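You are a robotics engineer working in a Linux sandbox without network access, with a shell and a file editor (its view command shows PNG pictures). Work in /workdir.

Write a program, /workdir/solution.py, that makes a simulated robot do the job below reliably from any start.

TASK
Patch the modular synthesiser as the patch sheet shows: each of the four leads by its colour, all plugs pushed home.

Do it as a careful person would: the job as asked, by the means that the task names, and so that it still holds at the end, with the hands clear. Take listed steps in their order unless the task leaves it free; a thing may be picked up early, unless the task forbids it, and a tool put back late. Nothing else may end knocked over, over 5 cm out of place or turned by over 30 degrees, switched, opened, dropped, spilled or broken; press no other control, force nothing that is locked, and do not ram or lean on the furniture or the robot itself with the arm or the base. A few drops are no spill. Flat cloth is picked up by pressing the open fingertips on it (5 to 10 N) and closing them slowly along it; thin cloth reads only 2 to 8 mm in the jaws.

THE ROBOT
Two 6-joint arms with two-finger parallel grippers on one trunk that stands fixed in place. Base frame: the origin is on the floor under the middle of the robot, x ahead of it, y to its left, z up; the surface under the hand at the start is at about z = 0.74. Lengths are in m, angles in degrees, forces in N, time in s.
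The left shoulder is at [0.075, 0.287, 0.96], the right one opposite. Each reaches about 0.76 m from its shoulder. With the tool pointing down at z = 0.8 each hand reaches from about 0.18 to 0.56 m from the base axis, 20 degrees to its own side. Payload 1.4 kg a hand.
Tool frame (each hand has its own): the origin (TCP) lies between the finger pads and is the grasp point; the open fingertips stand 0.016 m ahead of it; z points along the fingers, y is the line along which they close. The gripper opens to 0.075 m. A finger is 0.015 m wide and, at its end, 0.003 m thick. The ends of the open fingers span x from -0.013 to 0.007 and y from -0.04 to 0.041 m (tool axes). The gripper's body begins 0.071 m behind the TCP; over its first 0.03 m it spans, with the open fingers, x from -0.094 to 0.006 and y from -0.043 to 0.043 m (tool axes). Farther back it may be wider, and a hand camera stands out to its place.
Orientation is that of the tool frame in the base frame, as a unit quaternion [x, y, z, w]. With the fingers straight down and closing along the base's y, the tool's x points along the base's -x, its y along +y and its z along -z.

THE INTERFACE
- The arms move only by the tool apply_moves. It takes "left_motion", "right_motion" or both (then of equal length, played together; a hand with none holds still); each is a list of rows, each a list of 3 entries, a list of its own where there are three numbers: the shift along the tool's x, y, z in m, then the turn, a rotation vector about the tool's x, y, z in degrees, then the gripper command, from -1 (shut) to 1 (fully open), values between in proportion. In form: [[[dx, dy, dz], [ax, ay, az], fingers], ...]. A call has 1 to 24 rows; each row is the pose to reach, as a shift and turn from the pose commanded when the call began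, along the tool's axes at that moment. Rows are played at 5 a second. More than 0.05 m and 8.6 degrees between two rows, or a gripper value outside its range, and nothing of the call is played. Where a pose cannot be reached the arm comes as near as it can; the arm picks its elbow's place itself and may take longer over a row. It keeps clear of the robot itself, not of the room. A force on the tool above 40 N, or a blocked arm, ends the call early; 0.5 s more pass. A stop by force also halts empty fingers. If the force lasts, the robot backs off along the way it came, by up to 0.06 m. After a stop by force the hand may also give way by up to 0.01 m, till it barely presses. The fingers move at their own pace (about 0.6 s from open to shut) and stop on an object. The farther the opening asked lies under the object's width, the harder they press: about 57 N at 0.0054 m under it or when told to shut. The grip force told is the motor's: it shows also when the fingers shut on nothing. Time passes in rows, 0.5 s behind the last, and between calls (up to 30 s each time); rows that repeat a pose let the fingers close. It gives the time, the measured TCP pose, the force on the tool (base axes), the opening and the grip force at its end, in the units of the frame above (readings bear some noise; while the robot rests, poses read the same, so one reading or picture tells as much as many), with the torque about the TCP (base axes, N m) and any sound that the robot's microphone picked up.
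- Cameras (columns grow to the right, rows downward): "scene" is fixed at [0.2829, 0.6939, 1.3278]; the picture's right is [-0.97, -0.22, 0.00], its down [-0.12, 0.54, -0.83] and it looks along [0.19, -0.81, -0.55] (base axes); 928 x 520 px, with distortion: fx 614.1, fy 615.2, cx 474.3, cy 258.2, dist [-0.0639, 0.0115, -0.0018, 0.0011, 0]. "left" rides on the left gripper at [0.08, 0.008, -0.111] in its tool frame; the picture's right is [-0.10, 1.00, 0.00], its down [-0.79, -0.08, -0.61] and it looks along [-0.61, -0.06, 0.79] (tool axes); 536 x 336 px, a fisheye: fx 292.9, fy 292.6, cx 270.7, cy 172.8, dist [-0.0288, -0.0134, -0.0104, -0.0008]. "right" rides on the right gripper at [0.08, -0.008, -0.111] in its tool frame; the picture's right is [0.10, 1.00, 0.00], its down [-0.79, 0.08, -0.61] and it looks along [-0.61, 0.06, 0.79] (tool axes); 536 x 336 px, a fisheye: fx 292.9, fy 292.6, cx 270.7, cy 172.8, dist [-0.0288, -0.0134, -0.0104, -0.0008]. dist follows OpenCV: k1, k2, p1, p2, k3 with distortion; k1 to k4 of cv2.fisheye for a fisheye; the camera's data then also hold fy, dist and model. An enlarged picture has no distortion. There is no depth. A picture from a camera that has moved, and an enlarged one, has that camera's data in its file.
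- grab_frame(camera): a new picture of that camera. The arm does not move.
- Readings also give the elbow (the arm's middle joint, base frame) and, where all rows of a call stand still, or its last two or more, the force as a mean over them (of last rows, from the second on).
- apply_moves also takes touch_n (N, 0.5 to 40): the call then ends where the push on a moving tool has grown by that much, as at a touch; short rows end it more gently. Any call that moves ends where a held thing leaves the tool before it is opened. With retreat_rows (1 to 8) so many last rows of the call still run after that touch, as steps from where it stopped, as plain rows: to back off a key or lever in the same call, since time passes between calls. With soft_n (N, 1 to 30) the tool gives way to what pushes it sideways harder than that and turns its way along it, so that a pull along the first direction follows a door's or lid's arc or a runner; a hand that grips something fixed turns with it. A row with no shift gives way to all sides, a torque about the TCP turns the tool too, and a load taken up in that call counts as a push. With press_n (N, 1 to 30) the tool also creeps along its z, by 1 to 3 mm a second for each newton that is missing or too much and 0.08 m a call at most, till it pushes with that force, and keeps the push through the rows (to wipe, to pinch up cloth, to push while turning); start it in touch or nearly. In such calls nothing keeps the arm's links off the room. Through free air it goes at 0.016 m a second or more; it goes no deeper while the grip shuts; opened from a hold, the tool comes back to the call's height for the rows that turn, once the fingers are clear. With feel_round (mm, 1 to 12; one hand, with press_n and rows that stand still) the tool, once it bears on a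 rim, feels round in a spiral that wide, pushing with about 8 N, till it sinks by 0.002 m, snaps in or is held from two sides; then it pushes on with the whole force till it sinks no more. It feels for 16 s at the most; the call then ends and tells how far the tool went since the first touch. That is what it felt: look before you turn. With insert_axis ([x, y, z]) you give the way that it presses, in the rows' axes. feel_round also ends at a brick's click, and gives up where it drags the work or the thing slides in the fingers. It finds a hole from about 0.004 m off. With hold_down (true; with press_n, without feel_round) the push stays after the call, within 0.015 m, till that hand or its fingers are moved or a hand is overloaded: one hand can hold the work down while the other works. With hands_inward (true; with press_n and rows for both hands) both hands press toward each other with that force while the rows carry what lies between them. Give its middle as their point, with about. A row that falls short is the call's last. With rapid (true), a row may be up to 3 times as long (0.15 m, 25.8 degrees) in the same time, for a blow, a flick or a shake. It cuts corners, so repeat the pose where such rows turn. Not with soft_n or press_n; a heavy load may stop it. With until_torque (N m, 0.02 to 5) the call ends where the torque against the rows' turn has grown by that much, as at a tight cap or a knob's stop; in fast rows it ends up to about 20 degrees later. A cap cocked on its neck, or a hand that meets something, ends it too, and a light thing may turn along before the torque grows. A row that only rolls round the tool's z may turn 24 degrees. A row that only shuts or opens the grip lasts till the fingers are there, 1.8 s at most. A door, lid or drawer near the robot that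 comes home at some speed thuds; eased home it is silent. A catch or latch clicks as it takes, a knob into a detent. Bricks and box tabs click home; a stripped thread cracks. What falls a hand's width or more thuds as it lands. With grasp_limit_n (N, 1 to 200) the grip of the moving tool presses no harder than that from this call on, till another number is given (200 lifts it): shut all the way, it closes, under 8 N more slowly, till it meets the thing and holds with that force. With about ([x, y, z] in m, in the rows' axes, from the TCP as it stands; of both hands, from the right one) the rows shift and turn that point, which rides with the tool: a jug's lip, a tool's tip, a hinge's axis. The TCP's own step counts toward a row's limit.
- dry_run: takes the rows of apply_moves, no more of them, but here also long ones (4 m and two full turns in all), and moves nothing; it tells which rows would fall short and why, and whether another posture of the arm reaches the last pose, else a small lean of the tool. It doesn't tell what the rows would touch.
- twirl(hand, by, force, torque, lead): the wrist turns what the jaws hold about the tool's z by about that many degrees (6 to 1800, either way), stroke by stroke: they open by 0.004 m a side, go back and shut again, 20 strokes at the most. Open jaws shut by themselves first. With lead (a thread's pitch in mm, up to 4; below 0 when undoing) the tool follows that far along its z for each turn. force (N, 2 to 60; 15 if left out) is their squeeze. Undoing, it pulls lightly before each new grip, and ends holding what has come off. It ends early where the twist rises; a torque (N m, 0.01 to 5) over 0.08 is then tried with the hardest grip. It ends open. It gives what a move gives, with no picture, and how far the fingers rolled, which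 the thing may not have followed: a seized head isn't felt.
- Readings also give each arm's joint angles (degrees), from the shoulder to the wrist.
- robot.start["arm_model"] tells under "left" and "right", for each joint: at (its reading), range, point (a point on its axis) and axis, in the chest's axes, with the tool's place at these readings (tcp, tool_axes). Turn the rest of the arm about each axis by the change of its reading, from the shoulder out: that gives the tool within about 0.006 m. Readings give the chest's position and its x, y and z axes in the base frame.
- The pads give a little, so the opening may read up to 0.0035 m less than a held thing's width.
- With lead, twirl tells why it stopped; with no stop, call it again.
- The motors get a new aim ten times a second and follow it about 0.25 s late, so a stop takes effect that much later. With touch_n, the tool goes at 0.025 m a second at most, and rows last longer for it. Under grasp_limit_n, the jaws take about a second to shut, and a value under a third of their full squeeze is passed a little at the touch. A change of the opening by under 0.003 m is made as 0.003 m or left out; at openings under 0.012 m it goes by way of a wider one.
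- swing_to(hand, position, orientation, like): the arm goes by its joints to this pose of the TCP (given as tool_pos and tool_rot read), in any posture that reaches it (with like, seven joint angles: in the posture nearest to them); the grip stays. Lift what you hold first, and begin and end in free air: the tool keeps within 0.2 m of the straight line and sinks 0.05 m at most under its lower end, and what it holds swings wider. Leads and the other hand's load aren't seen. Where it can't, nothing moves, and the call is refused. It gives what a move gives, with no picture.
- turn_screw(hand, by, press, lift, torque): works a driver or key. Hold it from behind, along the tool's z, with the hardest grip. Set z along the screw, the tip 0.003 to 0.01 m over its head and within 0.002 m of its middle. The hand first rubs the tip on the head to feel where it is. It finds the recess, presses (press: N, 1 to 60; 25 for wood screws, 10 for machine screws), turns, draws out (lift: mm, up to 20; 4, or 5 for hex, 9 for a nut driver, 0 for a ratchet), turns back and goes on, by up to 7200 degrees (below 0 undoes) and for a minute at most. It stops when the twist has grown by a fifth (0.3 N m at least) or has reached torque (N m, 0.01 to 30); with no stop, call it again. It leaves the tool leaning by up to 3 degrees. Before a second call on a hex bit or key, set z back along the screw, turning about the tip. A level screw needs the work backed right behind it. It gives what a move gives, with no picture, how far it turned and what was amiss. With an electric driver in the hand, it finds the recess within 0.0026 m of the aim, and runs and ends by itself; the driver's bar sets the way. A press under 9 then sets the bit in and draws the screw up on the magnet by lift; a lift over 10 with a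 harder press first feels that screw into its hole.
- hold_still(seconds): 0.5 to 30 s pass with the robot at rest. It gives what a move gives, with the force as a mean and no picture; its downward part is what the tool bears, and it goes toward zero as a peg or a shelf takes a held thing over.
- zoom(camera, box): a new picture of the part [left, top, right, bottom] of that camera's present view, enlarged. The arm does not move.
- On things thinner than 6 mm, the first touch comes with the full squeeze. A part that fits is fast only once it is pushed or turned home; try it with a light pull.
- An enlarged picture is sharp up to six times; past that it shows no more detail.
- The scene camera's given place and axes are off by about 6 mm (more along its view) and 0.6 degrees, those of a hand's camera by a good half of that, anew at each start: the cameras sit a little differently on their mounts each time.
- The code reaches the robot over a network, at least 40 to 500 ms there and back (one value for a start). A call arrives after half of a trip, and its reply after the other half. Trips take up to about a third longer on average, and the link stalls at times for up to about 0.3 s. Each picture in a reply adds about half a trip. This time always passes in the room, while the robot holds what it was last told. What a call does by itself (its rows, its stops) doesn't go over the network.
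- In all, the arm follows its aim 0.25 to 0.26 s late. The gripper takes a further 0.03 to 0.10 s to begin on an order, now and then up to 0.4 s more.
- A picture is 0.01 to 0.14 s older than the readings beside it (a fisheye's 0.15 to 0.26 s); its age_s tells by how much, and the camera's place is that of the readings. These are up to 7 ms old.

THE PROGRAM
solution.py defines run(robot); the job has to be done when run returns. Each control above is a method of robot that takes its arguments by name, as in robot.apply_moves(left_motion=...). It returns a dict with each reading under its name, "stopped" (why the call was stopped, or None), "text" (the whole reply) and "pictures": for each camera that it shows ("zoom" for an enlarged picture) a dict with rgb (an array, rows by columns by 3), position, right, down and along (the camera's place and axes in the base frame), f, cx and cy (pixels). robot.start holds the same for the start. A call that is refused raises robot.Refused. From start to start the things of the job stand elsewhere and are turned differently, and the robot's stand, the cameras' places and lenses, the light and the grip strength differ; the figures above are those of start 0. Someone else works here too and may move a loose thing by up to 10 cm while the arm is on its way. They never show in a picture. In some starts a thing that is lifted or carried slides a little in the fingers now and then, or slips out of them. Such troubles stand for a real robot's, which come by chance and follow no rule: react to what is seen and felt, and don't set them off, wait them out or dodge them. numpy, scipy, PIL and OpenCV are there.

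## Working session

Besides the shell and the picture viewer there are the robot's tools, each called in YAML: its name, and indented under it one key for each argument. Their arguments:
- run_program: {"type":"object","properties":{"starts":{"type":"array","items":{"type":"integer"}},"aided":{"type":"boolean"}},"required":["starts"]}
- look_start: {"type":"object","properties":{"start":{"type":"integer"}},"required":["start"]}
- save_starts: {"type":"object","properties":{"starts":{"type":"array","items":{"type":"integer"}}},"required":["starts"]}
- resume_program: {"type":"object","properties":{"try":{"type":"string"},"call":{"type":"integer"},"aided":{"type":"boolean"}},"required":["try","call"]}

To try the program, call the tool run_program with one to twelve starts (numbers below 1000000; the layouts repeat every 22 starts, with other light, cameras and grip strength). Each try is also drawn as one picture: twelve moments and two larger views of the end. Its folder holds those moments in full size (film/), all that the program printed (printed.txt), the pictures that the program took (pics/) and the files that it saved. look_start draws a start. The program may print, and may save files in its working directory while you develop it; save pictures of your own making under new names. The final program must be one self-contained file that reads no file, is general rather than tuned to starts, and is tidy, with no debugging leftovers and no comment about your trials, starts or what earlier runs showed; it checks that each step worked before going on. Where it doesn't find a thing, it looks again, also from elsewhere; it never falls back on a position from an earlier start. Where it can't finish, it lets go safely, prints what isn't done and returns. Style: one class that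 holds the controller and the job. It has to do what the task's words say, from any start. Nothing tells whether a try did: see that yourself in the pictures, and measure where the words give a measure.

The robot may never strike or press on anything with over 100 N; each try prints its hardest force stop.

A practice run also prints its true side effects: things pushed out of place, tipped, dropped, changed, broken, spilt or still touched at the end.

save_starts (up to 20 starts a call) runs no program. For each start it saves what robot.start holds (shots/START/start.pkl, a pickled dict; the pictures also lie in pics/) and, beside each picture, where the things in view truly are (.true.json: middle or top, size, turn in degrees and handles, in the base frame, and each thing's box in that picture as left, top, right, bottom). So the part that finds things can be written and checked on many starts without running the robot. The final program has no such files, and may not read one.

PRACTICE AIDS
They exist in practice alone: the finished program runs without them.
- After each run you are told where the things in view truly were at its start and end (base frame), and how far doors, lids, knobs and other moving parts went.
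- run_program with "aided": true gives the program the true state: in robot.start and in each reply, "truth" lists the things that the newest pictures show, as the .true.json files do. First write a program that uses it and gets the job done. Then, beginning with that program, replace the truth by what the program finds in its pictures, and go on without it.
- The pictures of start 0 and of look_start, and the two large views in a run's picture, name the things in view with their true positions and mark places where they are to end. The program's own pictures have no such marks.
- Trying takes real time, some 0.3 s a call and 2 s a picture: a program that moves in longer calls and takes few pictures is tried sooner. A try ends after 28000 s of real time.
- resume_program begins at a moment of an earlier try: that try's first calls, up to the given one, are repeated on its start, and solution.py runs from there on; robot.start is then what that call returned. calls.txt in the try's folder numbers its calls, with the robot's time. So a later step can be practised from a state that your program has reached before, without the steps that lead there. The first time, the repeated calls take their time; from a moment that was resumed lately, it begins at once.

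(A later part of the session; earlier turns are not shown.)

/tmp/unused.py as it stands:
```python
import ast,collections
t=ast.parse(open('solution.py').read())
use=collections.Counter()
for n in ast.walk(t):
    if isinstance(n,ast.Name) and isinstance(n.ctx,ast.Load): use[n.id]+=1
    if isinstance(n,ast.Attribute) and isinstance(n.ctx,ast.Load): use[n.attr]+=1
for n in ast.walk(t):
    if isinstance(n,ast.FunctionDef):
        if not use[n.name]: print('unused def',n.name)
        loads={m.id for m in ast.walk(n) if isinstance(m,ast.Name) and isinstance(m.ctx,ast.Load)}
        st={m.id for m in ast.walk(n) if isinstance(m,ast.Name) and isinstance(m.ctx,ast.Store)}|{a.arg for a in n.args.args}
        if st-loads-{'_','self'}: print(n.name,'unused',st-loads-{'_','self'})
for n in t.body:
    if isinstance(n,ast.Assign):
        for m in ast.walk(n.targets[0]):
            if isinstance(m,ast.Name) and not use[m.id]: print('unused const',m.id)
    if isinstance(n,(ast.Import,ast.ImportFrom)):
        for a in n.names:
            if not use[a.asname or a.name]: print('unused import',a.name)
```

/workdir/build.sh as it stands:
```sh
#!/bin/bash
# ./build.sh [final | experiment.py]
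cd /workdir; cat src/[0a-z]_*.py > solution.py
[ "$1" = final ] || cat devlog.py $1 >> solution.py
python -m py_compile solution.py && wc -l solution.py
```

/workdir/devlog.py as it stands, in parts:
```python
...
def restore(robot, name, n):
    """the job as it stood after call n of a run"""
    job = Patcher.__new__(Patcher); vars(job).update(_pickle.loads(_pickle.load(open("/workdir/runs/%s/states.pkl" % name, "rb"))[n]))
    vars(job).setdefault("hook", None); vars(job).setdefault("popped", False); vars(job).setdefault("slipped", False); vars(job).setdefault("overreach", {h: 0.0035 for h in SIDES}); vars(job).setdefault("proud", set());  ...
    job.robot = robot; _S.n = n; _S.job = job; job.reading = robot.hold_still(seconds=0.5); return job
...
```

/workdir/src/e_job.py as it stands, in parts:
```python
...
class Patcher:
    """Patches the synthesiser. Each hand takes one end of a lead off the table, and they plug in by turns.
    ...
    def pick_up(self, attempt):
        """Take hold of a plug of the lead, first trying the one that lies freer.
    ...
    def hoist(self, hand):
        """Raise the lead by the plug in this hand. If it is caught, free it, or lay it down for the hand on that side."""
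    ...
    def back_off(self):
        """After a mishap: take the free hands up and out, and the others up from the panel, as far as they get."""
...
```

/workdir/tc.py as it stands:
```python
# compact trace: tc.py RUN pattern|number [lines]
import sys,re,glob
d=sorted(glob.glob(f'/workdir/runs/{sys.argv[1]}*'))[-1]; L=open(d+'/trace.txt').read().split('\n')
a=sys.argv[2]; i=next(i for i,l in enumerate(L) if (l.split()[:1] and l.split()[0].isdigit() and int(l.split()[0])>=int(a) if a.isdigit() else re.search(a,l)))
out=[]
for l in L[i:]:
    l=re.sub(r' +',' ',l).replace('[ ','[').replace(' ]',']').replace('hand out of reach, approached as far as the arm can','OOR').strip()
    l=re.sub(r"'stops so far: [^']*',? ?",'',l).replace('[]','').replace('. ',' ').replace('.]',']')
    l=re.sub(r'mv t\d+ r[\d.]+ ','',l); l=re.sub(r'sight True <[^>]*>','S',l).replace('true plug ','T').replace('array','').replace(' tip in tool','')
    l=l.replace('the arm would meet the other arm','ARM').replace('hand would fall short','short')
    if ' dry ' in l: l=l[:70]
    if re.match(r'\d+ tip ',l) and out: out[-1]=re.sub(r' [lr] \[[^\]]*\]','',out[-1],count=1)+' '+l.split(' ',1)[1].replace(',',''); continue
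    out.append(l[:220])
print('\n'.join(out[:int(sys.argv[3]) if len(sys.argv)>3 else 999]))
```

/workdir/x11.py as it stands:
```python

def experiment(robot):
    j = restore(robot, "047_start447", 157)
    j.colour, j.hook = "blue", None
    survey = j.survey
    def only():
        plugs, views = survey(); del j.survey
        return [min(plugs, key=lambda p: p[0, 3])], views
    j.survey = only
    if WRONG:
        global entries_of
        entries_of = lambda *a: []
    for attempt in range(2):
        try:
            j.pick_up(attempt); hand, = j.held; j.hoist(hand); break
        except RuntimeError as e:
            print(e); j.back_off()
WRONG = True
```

resume_program:
  try: "047_start447"
  call: 157
  aided: true

```text
start 447: the program ran to its end; ended at 171 s after 1 calls; force stops 0; side effects: none; picture: runs/049_start447/film.png
truly, at the start (base frame, m): red synthesiser lead middle [0.381, 0.129, 0.743]; red patch plug middle [0.32, 0.199, 0.745], turned -126.0 degrees; red patch plug middle [0.293, 0.165, 0.745], turned -126.0 degrees; yellow synthesiser lead middle [0.453, -0.031, 0.743]; yellow patch plug middle [0.357, -0.047, 0.745], turned -61.0 degrees; yellow patch plug middle [0.402, -0.121, 0.745], turned -47.0 degrees; green synthesiser lead middle [0.485, 0.202, 0.743]; green patch plug middle [0.419, 0.27, 0.745], turned -122.0 degrees; green patch plug middle [0.396, 0.233, 0.745], turned -122.0 degrees; blue synthesiser lead middle [0.468, 0.006, 0.744]; blue patch plug middle [0.412, 0.076, 0.745], turned -126.0 degrees; blue patch plug middle [0.376, 0.043, 0.746], turned -120.0 degrees; oscillator knob middle [0.583, 0.189, 0.805], turned to 0.0 degrees (shut -135.0, open 135.0); filter knob middle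 [0.582, 0.129, 0.805], turned to 0.0 degrees (shut -135.0, open 135.0); wave knob middle [0.582, 0.069, 0.805], turned to 0.0 degrees (shut -135.0, open 135.0); modular synthesiser middle [0.559, 0.07, 0.771], turned -91.0 degrees
truly, at the end (base frame, m): red synthesiser lead middle [0.57, 0.169, 0.891]; red patch plug middle [0.549, 0.145, 0.809], turned -172.0 degrees; red patch plug middle [0.55, 0.205, 0.809], turned -101.0 degrees; yellow synthesiser lead middle [0.453, -0.031, 0.743]; yellow patch plug middle [0.357, -0.048, 0.745], turned -61.0 degrees; yellow patch plug middle [0.402, -0.121, 0.745], turned -46.0 degrees; green synthesiser lead middle [0.485, 0.202, 0.743]; green patch plug middle [0.419, 0.27, 0.745], turned -122.0 degrees; green patch plug middle [0.396, 0.233, 0.745], turned -122.0 degrees; blue synthesiser lead middle [0.471, 0.009, 0.744]; blue patch plug middle [0.431, 0.094, 0.745], turned -139.0 degrees; blue patch plug middle [0.376, 0.043, 0.746], turned -121.0 degrees; oscillator knob middle [0.583, 0.189, 0.805], turned to 0.0 degrees (shut -135.0, open 135.0); filter knob middle [0.582, 0.129, 0.805], turned to 0.0 degrees (shut -135.0, open 135.0); wave knob middle [0.582, 0.069, 0.805], turned to 0.0 degrees (shut -135.0, open 135.0); modular synthesiser middle [0.559, 0.07, 0.771], turned -91.0 degrees
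truly, parts that move: oscillator knob turns from -135 (shut) to 135 (open) degrees: 0 at the start, 0 to 0 on the way, 0 at the end; filter knob turns from -135 (shut) to 135 (open) degrees: 0 at the start, 0 to 0 on the way, 0 at the end; wave knob turns from -135 (shut) to 135 (open) degrees: 0 at the start, 0 to 0 on the way, 0 at the end
FAILED AttributeError("Can't get local object 'experiment.<locals>.only'")
calls 158 real 2
```

```bash
cd /workdir; python tc.py 049 164 75 | cut -c1-130 | grep -v "^[0-9]* [0-9]* [lr] .*w7[45]\." | head -60; sed -i 's/^WRONG = False/WRONG = True/' x11.py; ./build.sh x11.py
```

```text
1898 solution.pyTraceback (most recent call last):
  File "/workdir/tc.py", line 4, in <module>
    a=sys.argv[2]; i=next(i for i,l in enumerate(L) if (l.split()[:1] and l.split()[0].isdigit() and int(l.split()[0])>=int(a) if a.isdigit() else re.search(a,l)))
                     ~~~~^^^^^^^^^^^^^^^^^^^^^^^^^^^^^^^^^^^^^^^^^^^^^^^^^^^^^^^^^^^^^^^^^^^^^^^^^^^^^^^^^^^^^^^^^^^^^^^^^^^^^^^^^^^^^^^^^^^^^^^^^^^^^^^^^^^^^^^^^^
StopIteration
```

resume_program:
  try: "047_start447"
  call: 157
  aided: true

```text
start 447: the program ran to its end; ended at 171 s after 1 calls; force stops 0; side effects: none; picture: runs/050_start447/film.png
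truly, at the start (base frame, m): red synthesiser lead middle [0.381, 0.129, 0.743]; red patch plug middle [0.32, 0.199, 0.745], turned -126.0 degrees; red patch plug middle [0.293, 0.165, 0.745], turned -126.0 degrees; yellow synthesiser lead middle [0.453, -0.031, 0.743]; yellow patch plug middle [0.357, -0.047, 0.745], turned -61.0 degrees; yellow patch plug middle [0.402, -0.121, 0.745], turned -47.0 degrees; green synthesiser lead middle [0.485, 0.202, 0.743]; green patch plug middle [0.419, 0.27, 0.745], turned -122.0 degrees; green patch plug middle [0.396, 0.233, 0.745], turned -122.0 degrees; blue synthesiser lead middle [0.468, 0.006, 0.744]; blue patch plug middle [0.412, 0.076, 0.745], turned -126.0 degrees; blue patch plug middle [0.376, 0.043, 0.746], turned -120.0 degrees; oscillator knob middle [0.583, 0.189, 0.805], turned to 0.0 degrees (shut -135.0, open 135.0); filter knob middle [0.582, 0.129, 0.805], turned to 0.0 degrees (shut -135.0, open 135.0); wave knob middle [0.582, 0.069, 0.805], turned to 0.0 degrees (shut -135.0, open 135.0); modular synthesiser middle [0.559, 0.07, 0.771], turned -91.0 degrees
truly, at the end (base frame, m): red synthesiser lead middle [0.57, 0.169, 0.891]; red patch plug middle [0.549, 0.145, 0.809], turned -172.0 degrees; red patch plug middle [0.55, 0.205, 0.809], turned -101.0 degrees; yellow synthesiser lead middle [0.453, -0.031, 0.743]; yellow patch plug middle [0.357, -0.048, 0.745], turned -61.0 degrees; yellow patch plug middle [0.402, -0.121, 0.745], turned -46.0 degrees; green synthesiser lead middle [0.485, 0.202, 0.743]; green patch plug middle [0.419, 0.27, 0.745], turned -122.0 degrees; green patch plug middle [0.396, 0.233, 0.745], turned -122.0 degrees; blue synthesiser lead middle [0.471, 0.009, 0.744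]; blue patch plug middle [0.431, 0.094, 0.745], turned -139.0 degrees; blue patch plug middle [0.376, 0.043, 0.746], turned -121.0 degrees; oscillator knob middle [0.583, 0.189, 0.805], turned to 0.0 degrees (shut -135.0, open 135.0); filter knob middle [0.582, 0.129, 0.805], turned to 0.0 degrees (shut -135.0, open 135.0); wave knob middle [0.582, 0.069, 0.805], turned to 0.0 degrees (shut -135.0, open 135.0); modular synthesiser middle [0.559, 0.07, 0.771], turned -91.0 degrees
truly, parts that move: oscillator knob turns from -135 (shut) to 135 (open) degrees: 0 at the start, 0 to 0 on the way, 0 at the end; filter knob turns from -135 (shut) to 135 (open) degrees: 0 at the start, 0 to 0 on the way, 0 at the end; wave knob turns from -135 (shut) to 135 (open) degrees: 0 at the start, 0 to 0 on the way, 0 at the end
FAILED AttributeError("Can't get local object 'experiment.<locals>.only'")
calls 158 real 2
```

```bash
cd /workdir; python tc.py 050 177 110 | cut -c1-130 | grep -v "^[0-9]* [0-9]* [lr] .*w7[45]\." | head -90
```

```text
Traceback (most recent call last):
  File "/workdir/tc.py", line 4, in <module>
    a=sys.argv[2]; i=next(i for i,l in enumerate(L) if (l.split()[:1] and l.split()[0].isdigit() and int(l.split()[0])>=int(a) if a.isdigit() else re.search(a,l)))
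                     ~~~~^^^^^^^^^^^^^^^^^^^^^^^^^^^^^^^^^^^^^^^^^^^^^^^^^^^^^^^^^^^^^^^^^^^^^^^^^^^^^^^^^^^^^^^^^^^^^^^^^^^^^^^^^^^^^^^^^^^^^^^^^^^^^^^^^^^^^^^^^^
StopIteration
```

```bash
cd /workdir && cat > x11.py <<'EOF'

def experiment(robot):
    j = restore(robot, "047_start447", 157)
    j.colour, j.hook = "blue", None
    survey = Patcher.survey
    def only(self):
        plugs, views = survey(self); Patcher.survey = survey
        return [min(plugs, key=lambda p: p[0, 3])], views
    Patcher.survey = only
    if WRONG:
        global entries_of
        entries_of = lambda *a: []
    for attempt in range(2):
        try:
            j.pick_up(attempt); hand, = j.held; j.hoist(hand); break
        except RuntimeError as e:
            print(e); j.back_off()
WRONG = False
EOF
./build.sh x11.py
```

```text
1898 solution.py
```

resume_program:
  try: "047_start447"
  call: 157
  aided: true

```text
start 447: the program ran to its end; ended at 253 s after 67 calls; force stops 0; side effects: ms blue lead b is still touched; picture: runs/051_start447/film.png
truly, at the start (base frame, m): red synthesiser lead middle [0.381, 0.129, 0.743]; red patch plug middle [0.32, 0.199, 0.745], turned -126.0 degrees; red patch plug middle [0.293, 0.165, 0.745], turned -126.0 degrees; yellow synthesiser lead middle [0.453, -0.031, 0.743]; yellow patch plug middle [0.357, -0.047, 0.745], turned -61.0 degrees; yellow patch plug middle [0.402, -0.121, 0.745], turned -47.0 degrees; green synthesiser lead middle [0.485, 0.202, 0.743]; green patch plug middle [0.419, 0.27, 0.745], turned -122.0 degrees; green patch plug middle [0.396, 0.233, 0.745], turned -122.0 degrees; blue synthesiser lead middle [0.468, 0.006, 0.744]; blue patch plug middle [0.412, 0.076, 0.745],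 turned -126.0 degrees; blue patch plug middle [0.376, 0.043, 0.746], turned -120.0 degrees; oscillator knob middle [0.583, 0.189, 0.805], turned to 0.0 degrees (shut -135.0, open 135.0); filter knob middle [0.582, 0.129, 0.805], turned to 0.0 degrees (shut -135.0, open 135.0); wave knob middle [0.582, 0.069, 0.805], turned to 0.0 degrees (shut -135.0, open 135.0); modular synthesiser middle [0.559, 0.07, 0.771], turned -91.0 degrees
truly, at the end (base frame, m): red synthesiser lead middle [0.563, 0.168, 0.89]; red patch plug middle [0.545, 0.144, 0.808], turned -171.0 degrees; red patch plug middle [0.545, 0.204, 0.808], turned -102.0 degrees; yellow synthesiser lead middle [0.382, -0.124, 0.743]; yellow patch plug middle [0.288, -0.078, 0.745], turned -100.0 degrees; yellow patch plug middle [0.3, -0.189, 0.745], turned -66.0 degrees; green synthesiser lead middle [0.485, 0.202, 0.743]; green patch plug middle [0.419, 0.27, 0.745], turned -122.0 degrees; green patch plug middle [0.396, 0.233, 0.745], turned -122.0 degrees; blue synthesiser lead middle [0.451, -0.185, 0.932]; blue patch plug middle [0.448, -0.158, 0.786], turned 136.0 degrees; blue patch plug middle [0.373, -0.171, 1.019], turned -92.0 degrees; oscillator knob middle [0.579, 0.189, 0.805], turned to 0.0 degrees (shut -135.0, open 135.0); amplifier knob middle [0.579, -0.051, 0.805], turned to 0.0 degrees (shut -135.0, open 135.0); filter knob middle [0.579, 0.129, 0.805], turned to 0.0 degrees (shut -135.0, open 135.0); envelope knob middle [0.579, 0.009, 0.805], turned to 0.0 degrees (shut -135.0, open 135.0)
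truly, parts that move: oscillator knob turns from -135 (shut) to 135 (open) degrees: 0 at the start, 0 to 0 on the way, 0 at the end; filter knob turns from -135 (shut) to 135 (open) degrees: 0 at the start, 0 to 0 on the way, 0 at the end; wave knob turns from -135 (shut) to 135 (open) degrees: 0 at the start, 0 to 0 on the way, 0 at the end; amplifier knob turns from -135 (shut) to 135 (open) degrees: 0 at the start, 0 to 0 on the way, 0 at the end; envelope knob turns from -135 (shut) to 135 (open) degrees: 0 at the start, 0 to 0 on the way, 0 at the end
calls 224 real 237
```

```bash
cd /workdir; python tc.py 051 164 75 | cut -c1-130 | grep -v "^[0-9]* [0-9]* [lr] .*w7[45]\." | head -60; sed -i 's/^WRONG = False/WRONG = True/' x11.py; ./build.sh x11.py
```

```text
164 < survey [[<[373.8 53.7 745.2] h-30>,<[429.5 107.8 745.4] h-49>],[_,_]]
166 > pick right <[373.8 53.7 745.2] h-30> best_grasp
168 10 r [383.2 35.1 797.3] [-29.9 -0.5 -1.8] F[-0.1 0.1 0.7] w59.8 g0
169 plug_near <[369.6 54 746.6] h-29> err [2.3 6.1 0.7] 2 tilt 0.4 true 3
170 room [11 11]
171 5 r [380.2 40.4 775.1] [-29.4 -0.4 -2] F[0 0.3 0.2] w33.8 g0
172 plug_near <[368.9 54.5 747.4] h-30> err [1.6 6.6 1.4] 1 tilt -0.3 true 3
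174 2 r [376.2 37.5 767.2] [-29.1 -0.3 -2.4] F[1.6 0.8 0] w21.9 g0
175 3 r [378.4 40 758.1] [-29.1 -0 -1.7] F[-1.1 -1.1 0.9] w21.9 g0
175 > shut_on right <[368.9 54.5 747.2] h-30>
176 4 r [378.1 40.2 757.5] [-29.2 -0.3 -1.9] F[-0.2 -0.3 0.8] w9.2 g51
177 inspect True grip [12.5 0.2 -5.8] axis -0.3 0.1
177 < shut_on True
178 2 r [377.9 39.1 768.4] [-29.2 -0.4 -2.4] F[0.6 -0.1 -0.8] w9.2 g51
178 < pick True
178 > hoist right
179 > draw right [<[380 48.8 1030] h-180>]
180 3 r [381.1 35.5 789.9] [-26.7 2.1 -2.2] F[1.9 0.2 -0.7] w9.2 g52
181 3 r [386.8 28.5 810] [-24 4.8 -2.8] F[2.1 -1.3 -2.2] w9.2 g51
182 3 r [393.7 20.3 827.7] [-21.7 8.1 -4.1] F[4.3 -2.7 -4.8] w9.2 g50
183 3 r [383.6 35.9 796.7] [-26.6 2.8 -1.6] F[0.7 0.1 -0.4] w9.2 g51
183 < draw False
183 > unhook right
183 > draw right [<[374.9 -32.1 776] h-170>]
184 3 r [378.7 24.4 790.6] [-20.2 2.1 -2.2] F[1.4 1.1 0.1] w9.2 g51
185 2 r [376.1 12.6 788.1] [-14.2 0.7 -2] F[0.3 1.2 0.5] w9.2 g51
186 2 r [371.9 -1.7 786] [-8.3 0.1 -1.8] F[0 1.1 0.2] w9.2 g51
187 2 r [371.3 -14.9 782.5] [-2.1 -0.7 -2] F[0.1 1.1 -0.3] w9.2 g51
188 2 r [370.2 -28.4 779] [3.9 -1.7 -1.7] F[-0.4 0.7 0.1] w9.2 g50
189 2 r [369.1 -39.6 775.9] [10.4 -2.2 -1.4] F[0.8 0.2 0.3] w9.2 g51
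189 < draw True
189 > pinch_case left
190 9 l [446.3 226.7 884] [1 47.3 -3.4] F[-0.2 0.3 0.2] w35.7 g0
191 S
192 8 l [471.3 228.3 771.6] [1.2 47.2 -3.3] F[0.7 -1.6 -1.7] w35.7 g0
193 4 l [481.2 227.4 768.5] [0.4 45.9 -2.4] F[-1.6 0.2 -0.7] w35.7 g0
194 4 l [481.1 229.4 768.3] [0.4 45.8 -2.2] F[-1.4 0.3 1.4] w13.8 g51
195 8 l [484.2 229.3 784.2] [0.1 33.1 -2.8] F[-0.8 -1.9 -11.6] w13.8 g51
196 3 l [484.7 229.3 784.9] [0.2 33.1 -2.8] F[1.3 -1.3 -11] w13.8 g51
197 3 l [485.1 229.2 785.8] [0.2 33 -2.8] F[1.4 -3.3 -13.4] w13.8 g51
198 3 l [485.7 229.1 786.4] [0.4 32.9 -2.9] F[1 -1.6 -13.6] w13.8 g51
199 3 l [485.9 228.9 787.5] [0.2 32.7 -2.8] F[1.5 -1.8 -15.5] w13.8 g51
200 3 l [488.5 229.4 789.8] [-0.1 33.5 -2.4] F[1 -1.9 -15.5] w13.8 g51
201 3 l [494.1 229.9 796.7] [0.1 35.1 -2.6] F[1 -1.3 -14.4] w13.8 g51
201 > draw right [<[300 -168.8 776] h-160>,<[300 -168.8 966] h-160>]
202 3 r [357.2 -60.7 773.5] [12 -4.8 -1.5] F[1 0.6 -0.4] w9.2 g51
203 3 r [345.8 -83.9 774.8] [13.6 -7.2 -1.5] F[2.3 1.5 -0.3] w9.2 g51
204 3 r [334.2 -107.3 776.1] [15.2 -9.5 -1.5] F[-0.1 0.9 0.1] w9.2 g51
205 3 r [322.1 -128.1 776.7] [16.6 -12 -1.1] F[1.3 0.5 0] w9.2 g52
206 3 r [309.2 -150 778.5] [18.7 -14.4 -0.8] F[0.7 0.8 0.2] w9.2 g51
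207 3 r [295.4 -173.5 779] [20.3 -17 -0.2] F[1.4 1.4 -1.1] w9.2 g51
208 3 r [293.5 -175.6 804.5] [20.3 -17.3 -0.2] F[-0.6 1.3 0.2] w9.2 g51
209 3 r [293.9 -175.4 831.7] [20.4 -17.2 -0.1] F[0.4 -0.1 -0.6] w9.2 g51
210 3 r [294.8 -176 858.3] [20.3 -17.3 -0.1] F[0.7 1.2 -1.6] w9.2 g51
211 3 r [295.5 -175.7 885.9] [20.3 -17.3 -0.1] F[-1.1 0.1 -0.3] w9.2 g51
212 3 r [295.3 -175.9 912.6] [20.4 -17.3 -0.2] F[-0.1 0.3 0.4] w9.2 g51
213 3 r [295.7 -175.7 941.5] [20.4 -17.4 -0.1] F[-0.2 0.6 -0.2] w9.2 g51
214 3 r [296.1 -175.1 969.6] [20.4 -13.3 0.2] F[-1.4 -0.3 -0.2] w9.2 g51
214 < draw True
215 19 l [476.6 228.3 768.1] [-0 44.6 -2.3] F[0.9 -1.7 1.8] w13.8 g51
1898 solution.py
```

resume_program:
  try: "047_start447"
  call: 157
  aided: true

```text
start 447: the program ran to its end; ended at 250 s after 68 calls; force stops 0; side effects: ms blue lead a is still touched; picture: runs/052_start447/film.png
truly, at the start (base frame, m): red synthesiser lead middle [0.381, 0.129, 0.743]; red patch plug middle [0.32, 0.199, 0.745], turned -126.0 degrees; red patch plug middle [0.293, 0.165, 0.745], turned -126.0 degrees; yellow synthesiser lead middle [0.453, -0.031, 0.743]; yellow patch plug middle [0.357, -0.047, 0.745], turned -61.0 degrees; yellow patch plug middle [0.402, -0.121, 0.745], turned -47.0 degrees; green synthesiser lead middle [0.485, 0.202, 0.743]; green patch plug middle [0.419, 0.27, 0.745], turned -122.0 degrees; green patch plug middle [0.396, 0.233, 0.745], turned -122.0 degrees; blue synthesiser lead middle [0.468, 0.006, 0.744]; blue patch plug middle [0.412, 0.076, 0.745], turned -126.0 degrees; blue patch plug middle [0.376, 0.043, 0.746], turned -120.0 degrees; oscillator knob middle [0.583, 0.189, 0.805], turned to 0.0 degrees (shut -135.0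, open 135.0); filter knob middle [0.582, 0.129, 0.805], turned to 0.0 degrees (shut -135.0, open 135.0); wave knob middle [0.582, 0.069, 0.805], turned to 0.0 degrees (shut -135.0, open 135.0); modular synthesiser middle [0.559, 0.07, 0.771], turned -91.0 degrees
truly, at the end (base frame, m): red synthesiser lead middle [0.565, 0.171, 0.89]; red patch plug middle [0.546, 0.148, 0.808], turned -174.0 degrees; red patch plug middle [0.549, 0.207, 0.808], turned -104.0 degrees; yellow synthesiser lead middle [0.417, 0.022, 0.761]; yellow patch plug middle [0.373, -0.059, 0.745], turned -19.0 degrees; yellow patch plug middle [0.435, -0.071, 0.748], turned -33.0 degrees; green synthesiser lead middle [0.485, 0.204, 0.743]; green patch plug middle [0.419, 0.271, 0.745], turned -121.0 degrees; green patch plug middle [0.396, 0.233, 0.745], turned -122.0 degrees; blue synthesiser lead middle [0.443, 0.095, 0.901]; blue patch plug middle [0.379, 0.098, 1.017], turned -90.0 degrees; blue patch plug middle [0.419, 0.062, 0.764], turned 21.0 degrees; wave knob middle [0.576, 0.071, 0.805], turned to 0.0 degrees (shut -135.0, open 135.0); filter knob middle [0.579, 0.131, 0.805], turned to 0.0 degrees (shut -135.0, open 135.0); envelope knob middle [0.573, 0.011, 0.805], turned to 0.0 degrees (shut -135.0, open 135.0); modular synthesiser middle [0.554, 0.072, 0.77], turned -93.0 degrees
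truly, parts that move: oscillator knob turns from -135 (shut) to 135 (open) degrees: 0 at the start, 0 to 0 on the way, 0 at the end; filter knob turns from -135 (shut) to 135 (open) degrees: 0 at the start, 0 to 0 on the way, 0 at the end; wave knob turns from -135 (shut) to 135 (open) degrees: 0 at the start, 0 to 0 on the way, 0 at the end; amplifier knob turns from -135 (shut) to 135 (open) degrees: 0 at the start, 0 to 0 on the way, 0 at the end; envelope knob turns from -135 (shut) to 135 (open) degrees: 0 at the start, 0 to 0 on the way, 0 at the end
the lead is caught under the synthesiser
calls 225 real 172
```

```bash
cd /workdir; tail -3 solution.py; python tc.py 052 165 120 | cut -c1-120 | grep -v "^[0-9]* [0-9]* [lr] .*w7[45]\." | grep -v "^2[2-9][0-9] [0-9]* [lr] " | head -70
cat > x12.py <<'EOF'

def experiment(robot):
    j = restore(robot, "047_start447", 188)
    j.pick_up(1); hand, = j.held; print(hand, j.hook)
EOF
```

```text
        except RuntimeError as e:
            print(e); j.back_off()
WRONG = True
166 > pick left <[373.2 53.5 745.4] h-30> best_grasp
168 9 l [381.6 41.2 799.7] [-29.4 -0.6 -2.5] F[1.6 -0.8 -1.2] w59.6 g0
169 plug_near <[369.3 53 747.7] h-31> err [1.9 4.9 1.7] 0 tilt -0.0 true 3
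170 room [11 11]
171 5 l [376.8 42.4 775.7] [-29.6 -0.6 -2.1] F[0.5 1.2 0.5] w33.6 g0
172 plug_near <[368.6 53.5 748.1] h-31> err [1.2 5.3 2.1] 0 tilt -0.1 true 3
174 2 l [375.4 43.3 769] [-29.9 -1 -2.2] F[-0.5 0.8 0] w21.6 g0
175 3 l [376.3 41.8 757.7] [-29.9 -0.5 -2.1] F[0.5 0.5 0.6] w21.6 g0
175 > shut_on left <[368.6 53.5 746.5] h-31>
176 4 l [376.2 41.8 757.6] [-29.9 -0.5 -2.4] F[0.4 0.3 1.4] w9.2 g51
177 inspect True grip [14.1 -0.2 -6.5] axis -0.4 -0.0
177 < shut_on True
178 2 l [376.7 41.9 770.5] [-29.8 -0.4 -2.4] F[0.4 -0.9 -0.6] w9.2 g51
178 < pick True
178 > hoist left
179 > draw left [<[380 46.4 1030] h-180>]
180 3 l [381.1 38 794] [-27.1 2.6 -2.2] F[1.6 -0.8 -1] w9.2 g51
181 3 l [390.3 31.7 815.4] [-23.6 6.4 -2.4] F[0.8 -0.9 -4.3] w9.2 g51
182 3 l [394.3 28.1 835.5] [-20.5 9.1 -2.6] F[5.5 -4.5 -6.7] w9.2 g51
183 3 l [375.6 42.3 797.4] [-26.8 1.8 -1.9] F[-4 3 0.5] w9.2 g51
183 < draw False
183 > draw left [<[374.6 -50 776] h170>]
184 3 l [370.8 21.7 794.3] [-22.4 0.6 -1.8] F[1.9 -1.8 0.1] w9.2 g51
185 3 l [369.6 -2.7 789.8] [-17.9 -0.2 -1.9] F[-1.9 1.6 0.7] w9.2 g50
186 3 l [367.7 -28.2 785.2] [-13.6 -0.8 -1.9] F[-1.6 0.7 -0.3] w9.2 g51
187 3 l [367.3 -52.5 778.4] [-9.3 -1.6 -1.7] F[0.3 0.6 0.7] w9.2 g50
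187 < draw True
187 > lay_down
188 3 l [367 -51.9 779.6] [-18.9 -1.5 -1.9] F[-0.5 -0.9 0] w9.2 g51
189 2 l [367.7 -51.6 774.8] [-19 -1.4 -1.9] F[0.2 0.6 -0.3] w9.2 g51
190 2 l [367.3 -51 772.3] [-18.9 -1.5 -1.9] F[-0.2 -0.6 0.7] w22.3 g0
191 7 l [367.3 -50.6 887] [-19.1 0.3 -2.7] F[-0.6 0.5 -1.2] w22.3 g0
191 ! hoist RuntimeError('the lead is caught under the synthesiser')
191 > back_off
192 21 l [309.7 392.9 969.8] [0.7 -2.7 -2.4] F[0.7 -0.6 0.3] w22.3 g0
193 > pick_up 1
193 > find_panel
194 10 l [385.8 116.1 1000.7] [-9.2 23.5 -2.5] F[-0.5 0.4 -0.3] w22.3 g0 r [383.2 -128 995.7] [10.8 23 -1.1] F[-0.6 -0.6
196 < find_panel [[_,<[-6.9 -101 383.7] h64>],[_,<[153.1 -76.1 410.3] h125>]]
196 > survey
197 6 l [325.9 114.8 1002.4] [0.7 -1.4 -2.6] F[0.4 -0.1 0.1] w22.3 g0 r [324.2 -128 1001.2] [0.6 -1.6 -0.1] F[1.5 0.7 1]
199 < survey [[<[355.2 17.8 745.1] h-24>,<[433.9 105.1 745.5] h-47>],[_,_]]
202 > pick left <[433.9 105.1 745.5] h-47> carrying_grasp
204 13 l [432.4 99.2 797.7] [-45.9 36.8 -3] F[-0.9 0.4 1] w59.8 g0
205 plug_near <[430 104.3 744.9] h-47> err [1.8 6 0.1] 1 tilt 1.3 true 0
206 room [11 11]
207 5 l [431.5 93.5 772.8] [-46.2 24.4 -2.7] F[0 0.8 -0.4] w33.8 g0
208 plug_near <[428.9 105.3 746.8] h-47> err [0.6 6.9 1.7] 1 tilt -0.4 true 0
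210 2 l [431.2 93.9 770.6] [-46.1 23.9 -2.9] F[0.6 -0.1 0.8] w21.9 g0
211 4 l [430.5 94.6 756.5] [-46.7 24.3 -2.6] F[-1.2 0.5 3.3] w21.9 g0
211 > shut_on left <[428.9 105.3 744.9] h-47>
212 4 l [431.1 94.6 756.8] [-46.8 24.5 -2.5] F[0.6 -0.1 1.1] w9.2 g50
213 inspect False grip [14.4 0 -2.4] axis -24.6 0.0
213 < shut_on True
214 2 l [428.2 96.3 766.8] [-46.6 23.8 -2.7] F[0.1 0.5 -0.3] w9.2 g51
214 < pick True
214 > hoist left
215 > draw left [<[380 101.5 1030] h-180>]
216 3 l [423.8 95.8 790.4] [-41.8 23.7 -3] F[0.4 -0.8 -0.8] w9.2 g51
217 3 l [417 95.4 815.2] [-37 22.7 -3.6] F[0.5 -1.1 -1.8] w9.2 g50
218 3 l [412.2 91.7 839.7] [-32.6 22.2 -4.1] F[1.4 -1.8 -2.1] w9.2 g50
219 3 l [407.6 84.9 861.9] [-28.1 22 -5.2] F[2.5 -2.8 -4.5] w9.2 g51
225 < draw True
```

```bash
cd /workdir && ./build.sh x12.py
```

```text
1884 solution.py
```

resume_program:
  try: "047_start447"
  call: 188
  aided: true

```text
start 447: the program ran to its end; ended at 264 s after 55 calls; force stops 0; side effects: ms blue lead a is still touched; picture: runs/053_start447/film.png
truly, at the start (base frame, m): red synthesiser lead middle [0.381, 0.129, 0.743]; red patch plug middle [0.32, 0.199, 0.745], turned -126.0 degrees; red patch plug middle [0.293, 0.165, 0.745], turned -126.0 degrees; yellow synthesiser lead middle [0.453, -0.031, 0.743]; yellow patch plug middle [0.357, -0.047, 0.745], turned -61.0 degrees; yellow patch plug middle [0.402, -0.121, 0.745], turned -47.0 degrees; green synthesiser lead middle [0.485, 0.202, 0.743]; green patch plug middle [0.419, 0.27, 0.745], turned -122.0 degrees; green patch plug middle [0.396, 0.233, 0.745], turned -122.0 degrees; blue synthesiser lead middle [0.468, 0.006, 0.744]; blue patch plug middle [0.412, 0.076, 0.745], turned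 -126.0 degrees; blue patch plug middle [0.376, 0.043, 0.746], turned -120.0 degrees; oscillator knob middle [0.583, 0.189, 0.805], turned to 0.0 degrees (shut -135.0, open 135.0); filter knob middle [0.582, 0.129, 0.805], turned to 0.0 degrees (shut -135.0, open 135.0); wave knob middle [0.582, 0.069, 0.805], turned to 0.0 degrees (shut -135.0, open 135.0); modular synthesiser middle [0.559, 0.07, 0.771], turned -91.0 degrees
truly, at the end (base frame, m): red synthesiser lead middle [0.568, 0.17, 0.891]; red patch plug middle [0.547, 0.147, 0.809], turned -174.0 degrees; red patch plug middle [0.549, 0.207, 0.809], turned -103.0 degrees; yellow synthesiser lead middle [0.445, -0.029, 0.743]; yellow patch plug middle [0.35, -0.051, 0.745], turned -60.0 degrees; yellow patch plug middle [0.399, -0.123, 0.745], turned -40.0 degrees; green synthesiser lead middle [0.485, 0.203, 0.743]; green patch plug middle [0.419, 0.271, 0.745], turned -121.0 degrees; green patch plug middle [0.396, 0.233, 0.745], turned -122.0 degrees; blue synthesiser lead middle [0.479, 0.019, 0.746]; blue patch plug middle [0.438, 0.096, 0.756], turned -140.0 degrees; blue patch plug middle [0.421, 0.092, 0.747], turned -142.0 degrees; modular synthesiser middle [0.555, 0.072, 0.771], turned -93.0 degrees; wave knob middle [0.577, 0.071, 0.805], turned to 0.0 degrees (shut -135.0, open 135.0); filter knob middle [0.58, 0.131, 0.805], turned to 0.0 degrees (shut -135.0, open 135.0); envelope knob middle [0.574, 0.011, 0.805], turned to 0.0 degrees (shut -135.0, open 135.0)
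truly, parts that move: oscillator knob turns from -135 (shut) to 135 (open) degrees: 0 at the start, 0 to 0 on the way, 0 at the end; filter knob turns from -135 (shut) to 135 (open) degrees: 0 at the start, 0 to 0 on the way, 0 at the end; wave knob turns from -135 (shut) to 135 (open) degrees: 0 at the start, 0 to 0 on the way, 0 at the end; amplifier knob turns from -135 (shut) to 135 (open) degrees: 0 at the start, 0 to 0 on the way, 0 at the end; envelope knob turns from -135 (shut) to 135 (open) degrees: 0 at the start, 0 to 0 on the way, 0 at the end
left right
calls 243 real 147
```

```bash
cd /workdir; python tc.py 053 205 120 | cut -c1-120 | grep -v "^[0-9]* [0-9]* [lr] .* r \[" | head -60
```

```text
210 < survey [[<[420.1 104.3 745.3] h-46>],[_,_,_,_]]
211 9 l [310.1 368.7 970] [0.9 -2.7 -2.3] F[-0.2 0.3 1.2] w74.7 g0
212 6 r [302.6 -244.6 973.7] [0.4 -4.8 -0.3] F[0.6 -0.3 0.6] w75.0 g0
213 > pick left <[420.1 104.3 745.3] h-46> carrying_grasp
215 13 l [423.5 90.3 800.1] [-44.5 12.5 -2.7] F[0.3 0.3 0.4] w59.8 g0
216 plug_near <[414.5 106 751.5] h-49> err [0.1 7.5 4.3] 3 tilt 4.6 true 14
217 room [11 6]
218 4 l [416.6 95.5 778.4] [-47.8 12.2 -2.3] F[0.7 -0.3 -0.8] w33.8 g0
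219 plug_near <[415.7 105.6 748.3] h-49> err [1.3 7.1 1] 3 tilt 4.2 true 14
221 2 l [416.1 93.5 771] [-47.9 11.7 -2.7] F[0.1 0.9 0.7] w16.8 g0
222 3 l [418.4 92.5 764.8] [-47.6 12 -2.2] F[-0.5 0.5 4.6] w16.8 g0
222 > shut_on left <[415.7 105.6 753.3] h-49>
223 4 l [422.9 90.3 765.7] [-47.8 12.8 -1.6] F[0.5 0.9 3.4] w0.0 g39
224 2 l [422.9 89.1 765.6] [-48 13.2 -1.8] F[0.6 0.1 4.1] w22.1 g0
224 < shut_on False
225 3 l [422.6 89.1 816.8] [-48.2 13 -1.8] F[0.8 0.9 -0.1] w22.1 g0
225 < pick False
225 > survey
228 < survey [[<[438.1 107.4 745.6] h-50>,<[420.5 104.4 745.3] h-44>],[_,_]]
229 9 l [308.8 371.3 973.8] [1.1 -2.8 -2.6] F[-1.6 0.2 0] w75.0 g0
230 5 r [301.3 -246.1 974.3] [-0 -4.7 -0.5] F[0.9 -0.2 0.1] w75.0 g0
231 > pick left <[438.1 107.4 745.6] h-50> carrying_grasp
233 13 l [439.2 100.4 797.9] [-48.7 36.6 -2.7] F[-0.6 0.3 0.8] w60.0 g0
234 plug_near <[433.3 106.6 744.7] h-50> err [1.7 5.9 -0.1] 0 tilt 1.0 true 0
235 room [6 11]
236 5 l [432.8 97.5 773.7] [-48.8 24.8 -2.9] F[-1.6 1 -0.1] w34.0 g0
237 plug_near <[432.9 106.8 745.9] h-50> err [1.3 6.2 1] 0 tilt 0.5 true 0
239 2 l [434.4 97.4 769.1] [-48.8 24.1 -3.2] F[0.4 -0.2 0.5] w17.0 g0
240 3 l [437.5 97.1 756.5] [-48.8 24.3 -2.4] F[-1.5 1.2 2.4] w17.0 g0
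240 > shut_on left <[432.9 106.8 744.7] h-50>
241 4 l [437.8 96.8 756.6] [-48.8 24.6 -2.5] F[0.1 -0.2 1] w9.2 g52
242 inspect False grip [15.5 0 -2.7] axis -23.7 -0.0
242 < shut_on True
243 2 l [436.1 97.8 767.8] [-48.8 24.2 -2.6] F[0.5 0.3 -1] w9.2 g51
243 < pick True
```

```bash
cd /workdir && awk 'length>132{print FILENAME": "FNR}' src/*.py; ./build.sh final && python /tmp/unused.py; cp -r src src_v38; cp solution.py /tmp/final_v38.py
```

```text
1771 solution.py
unused def __init__
```

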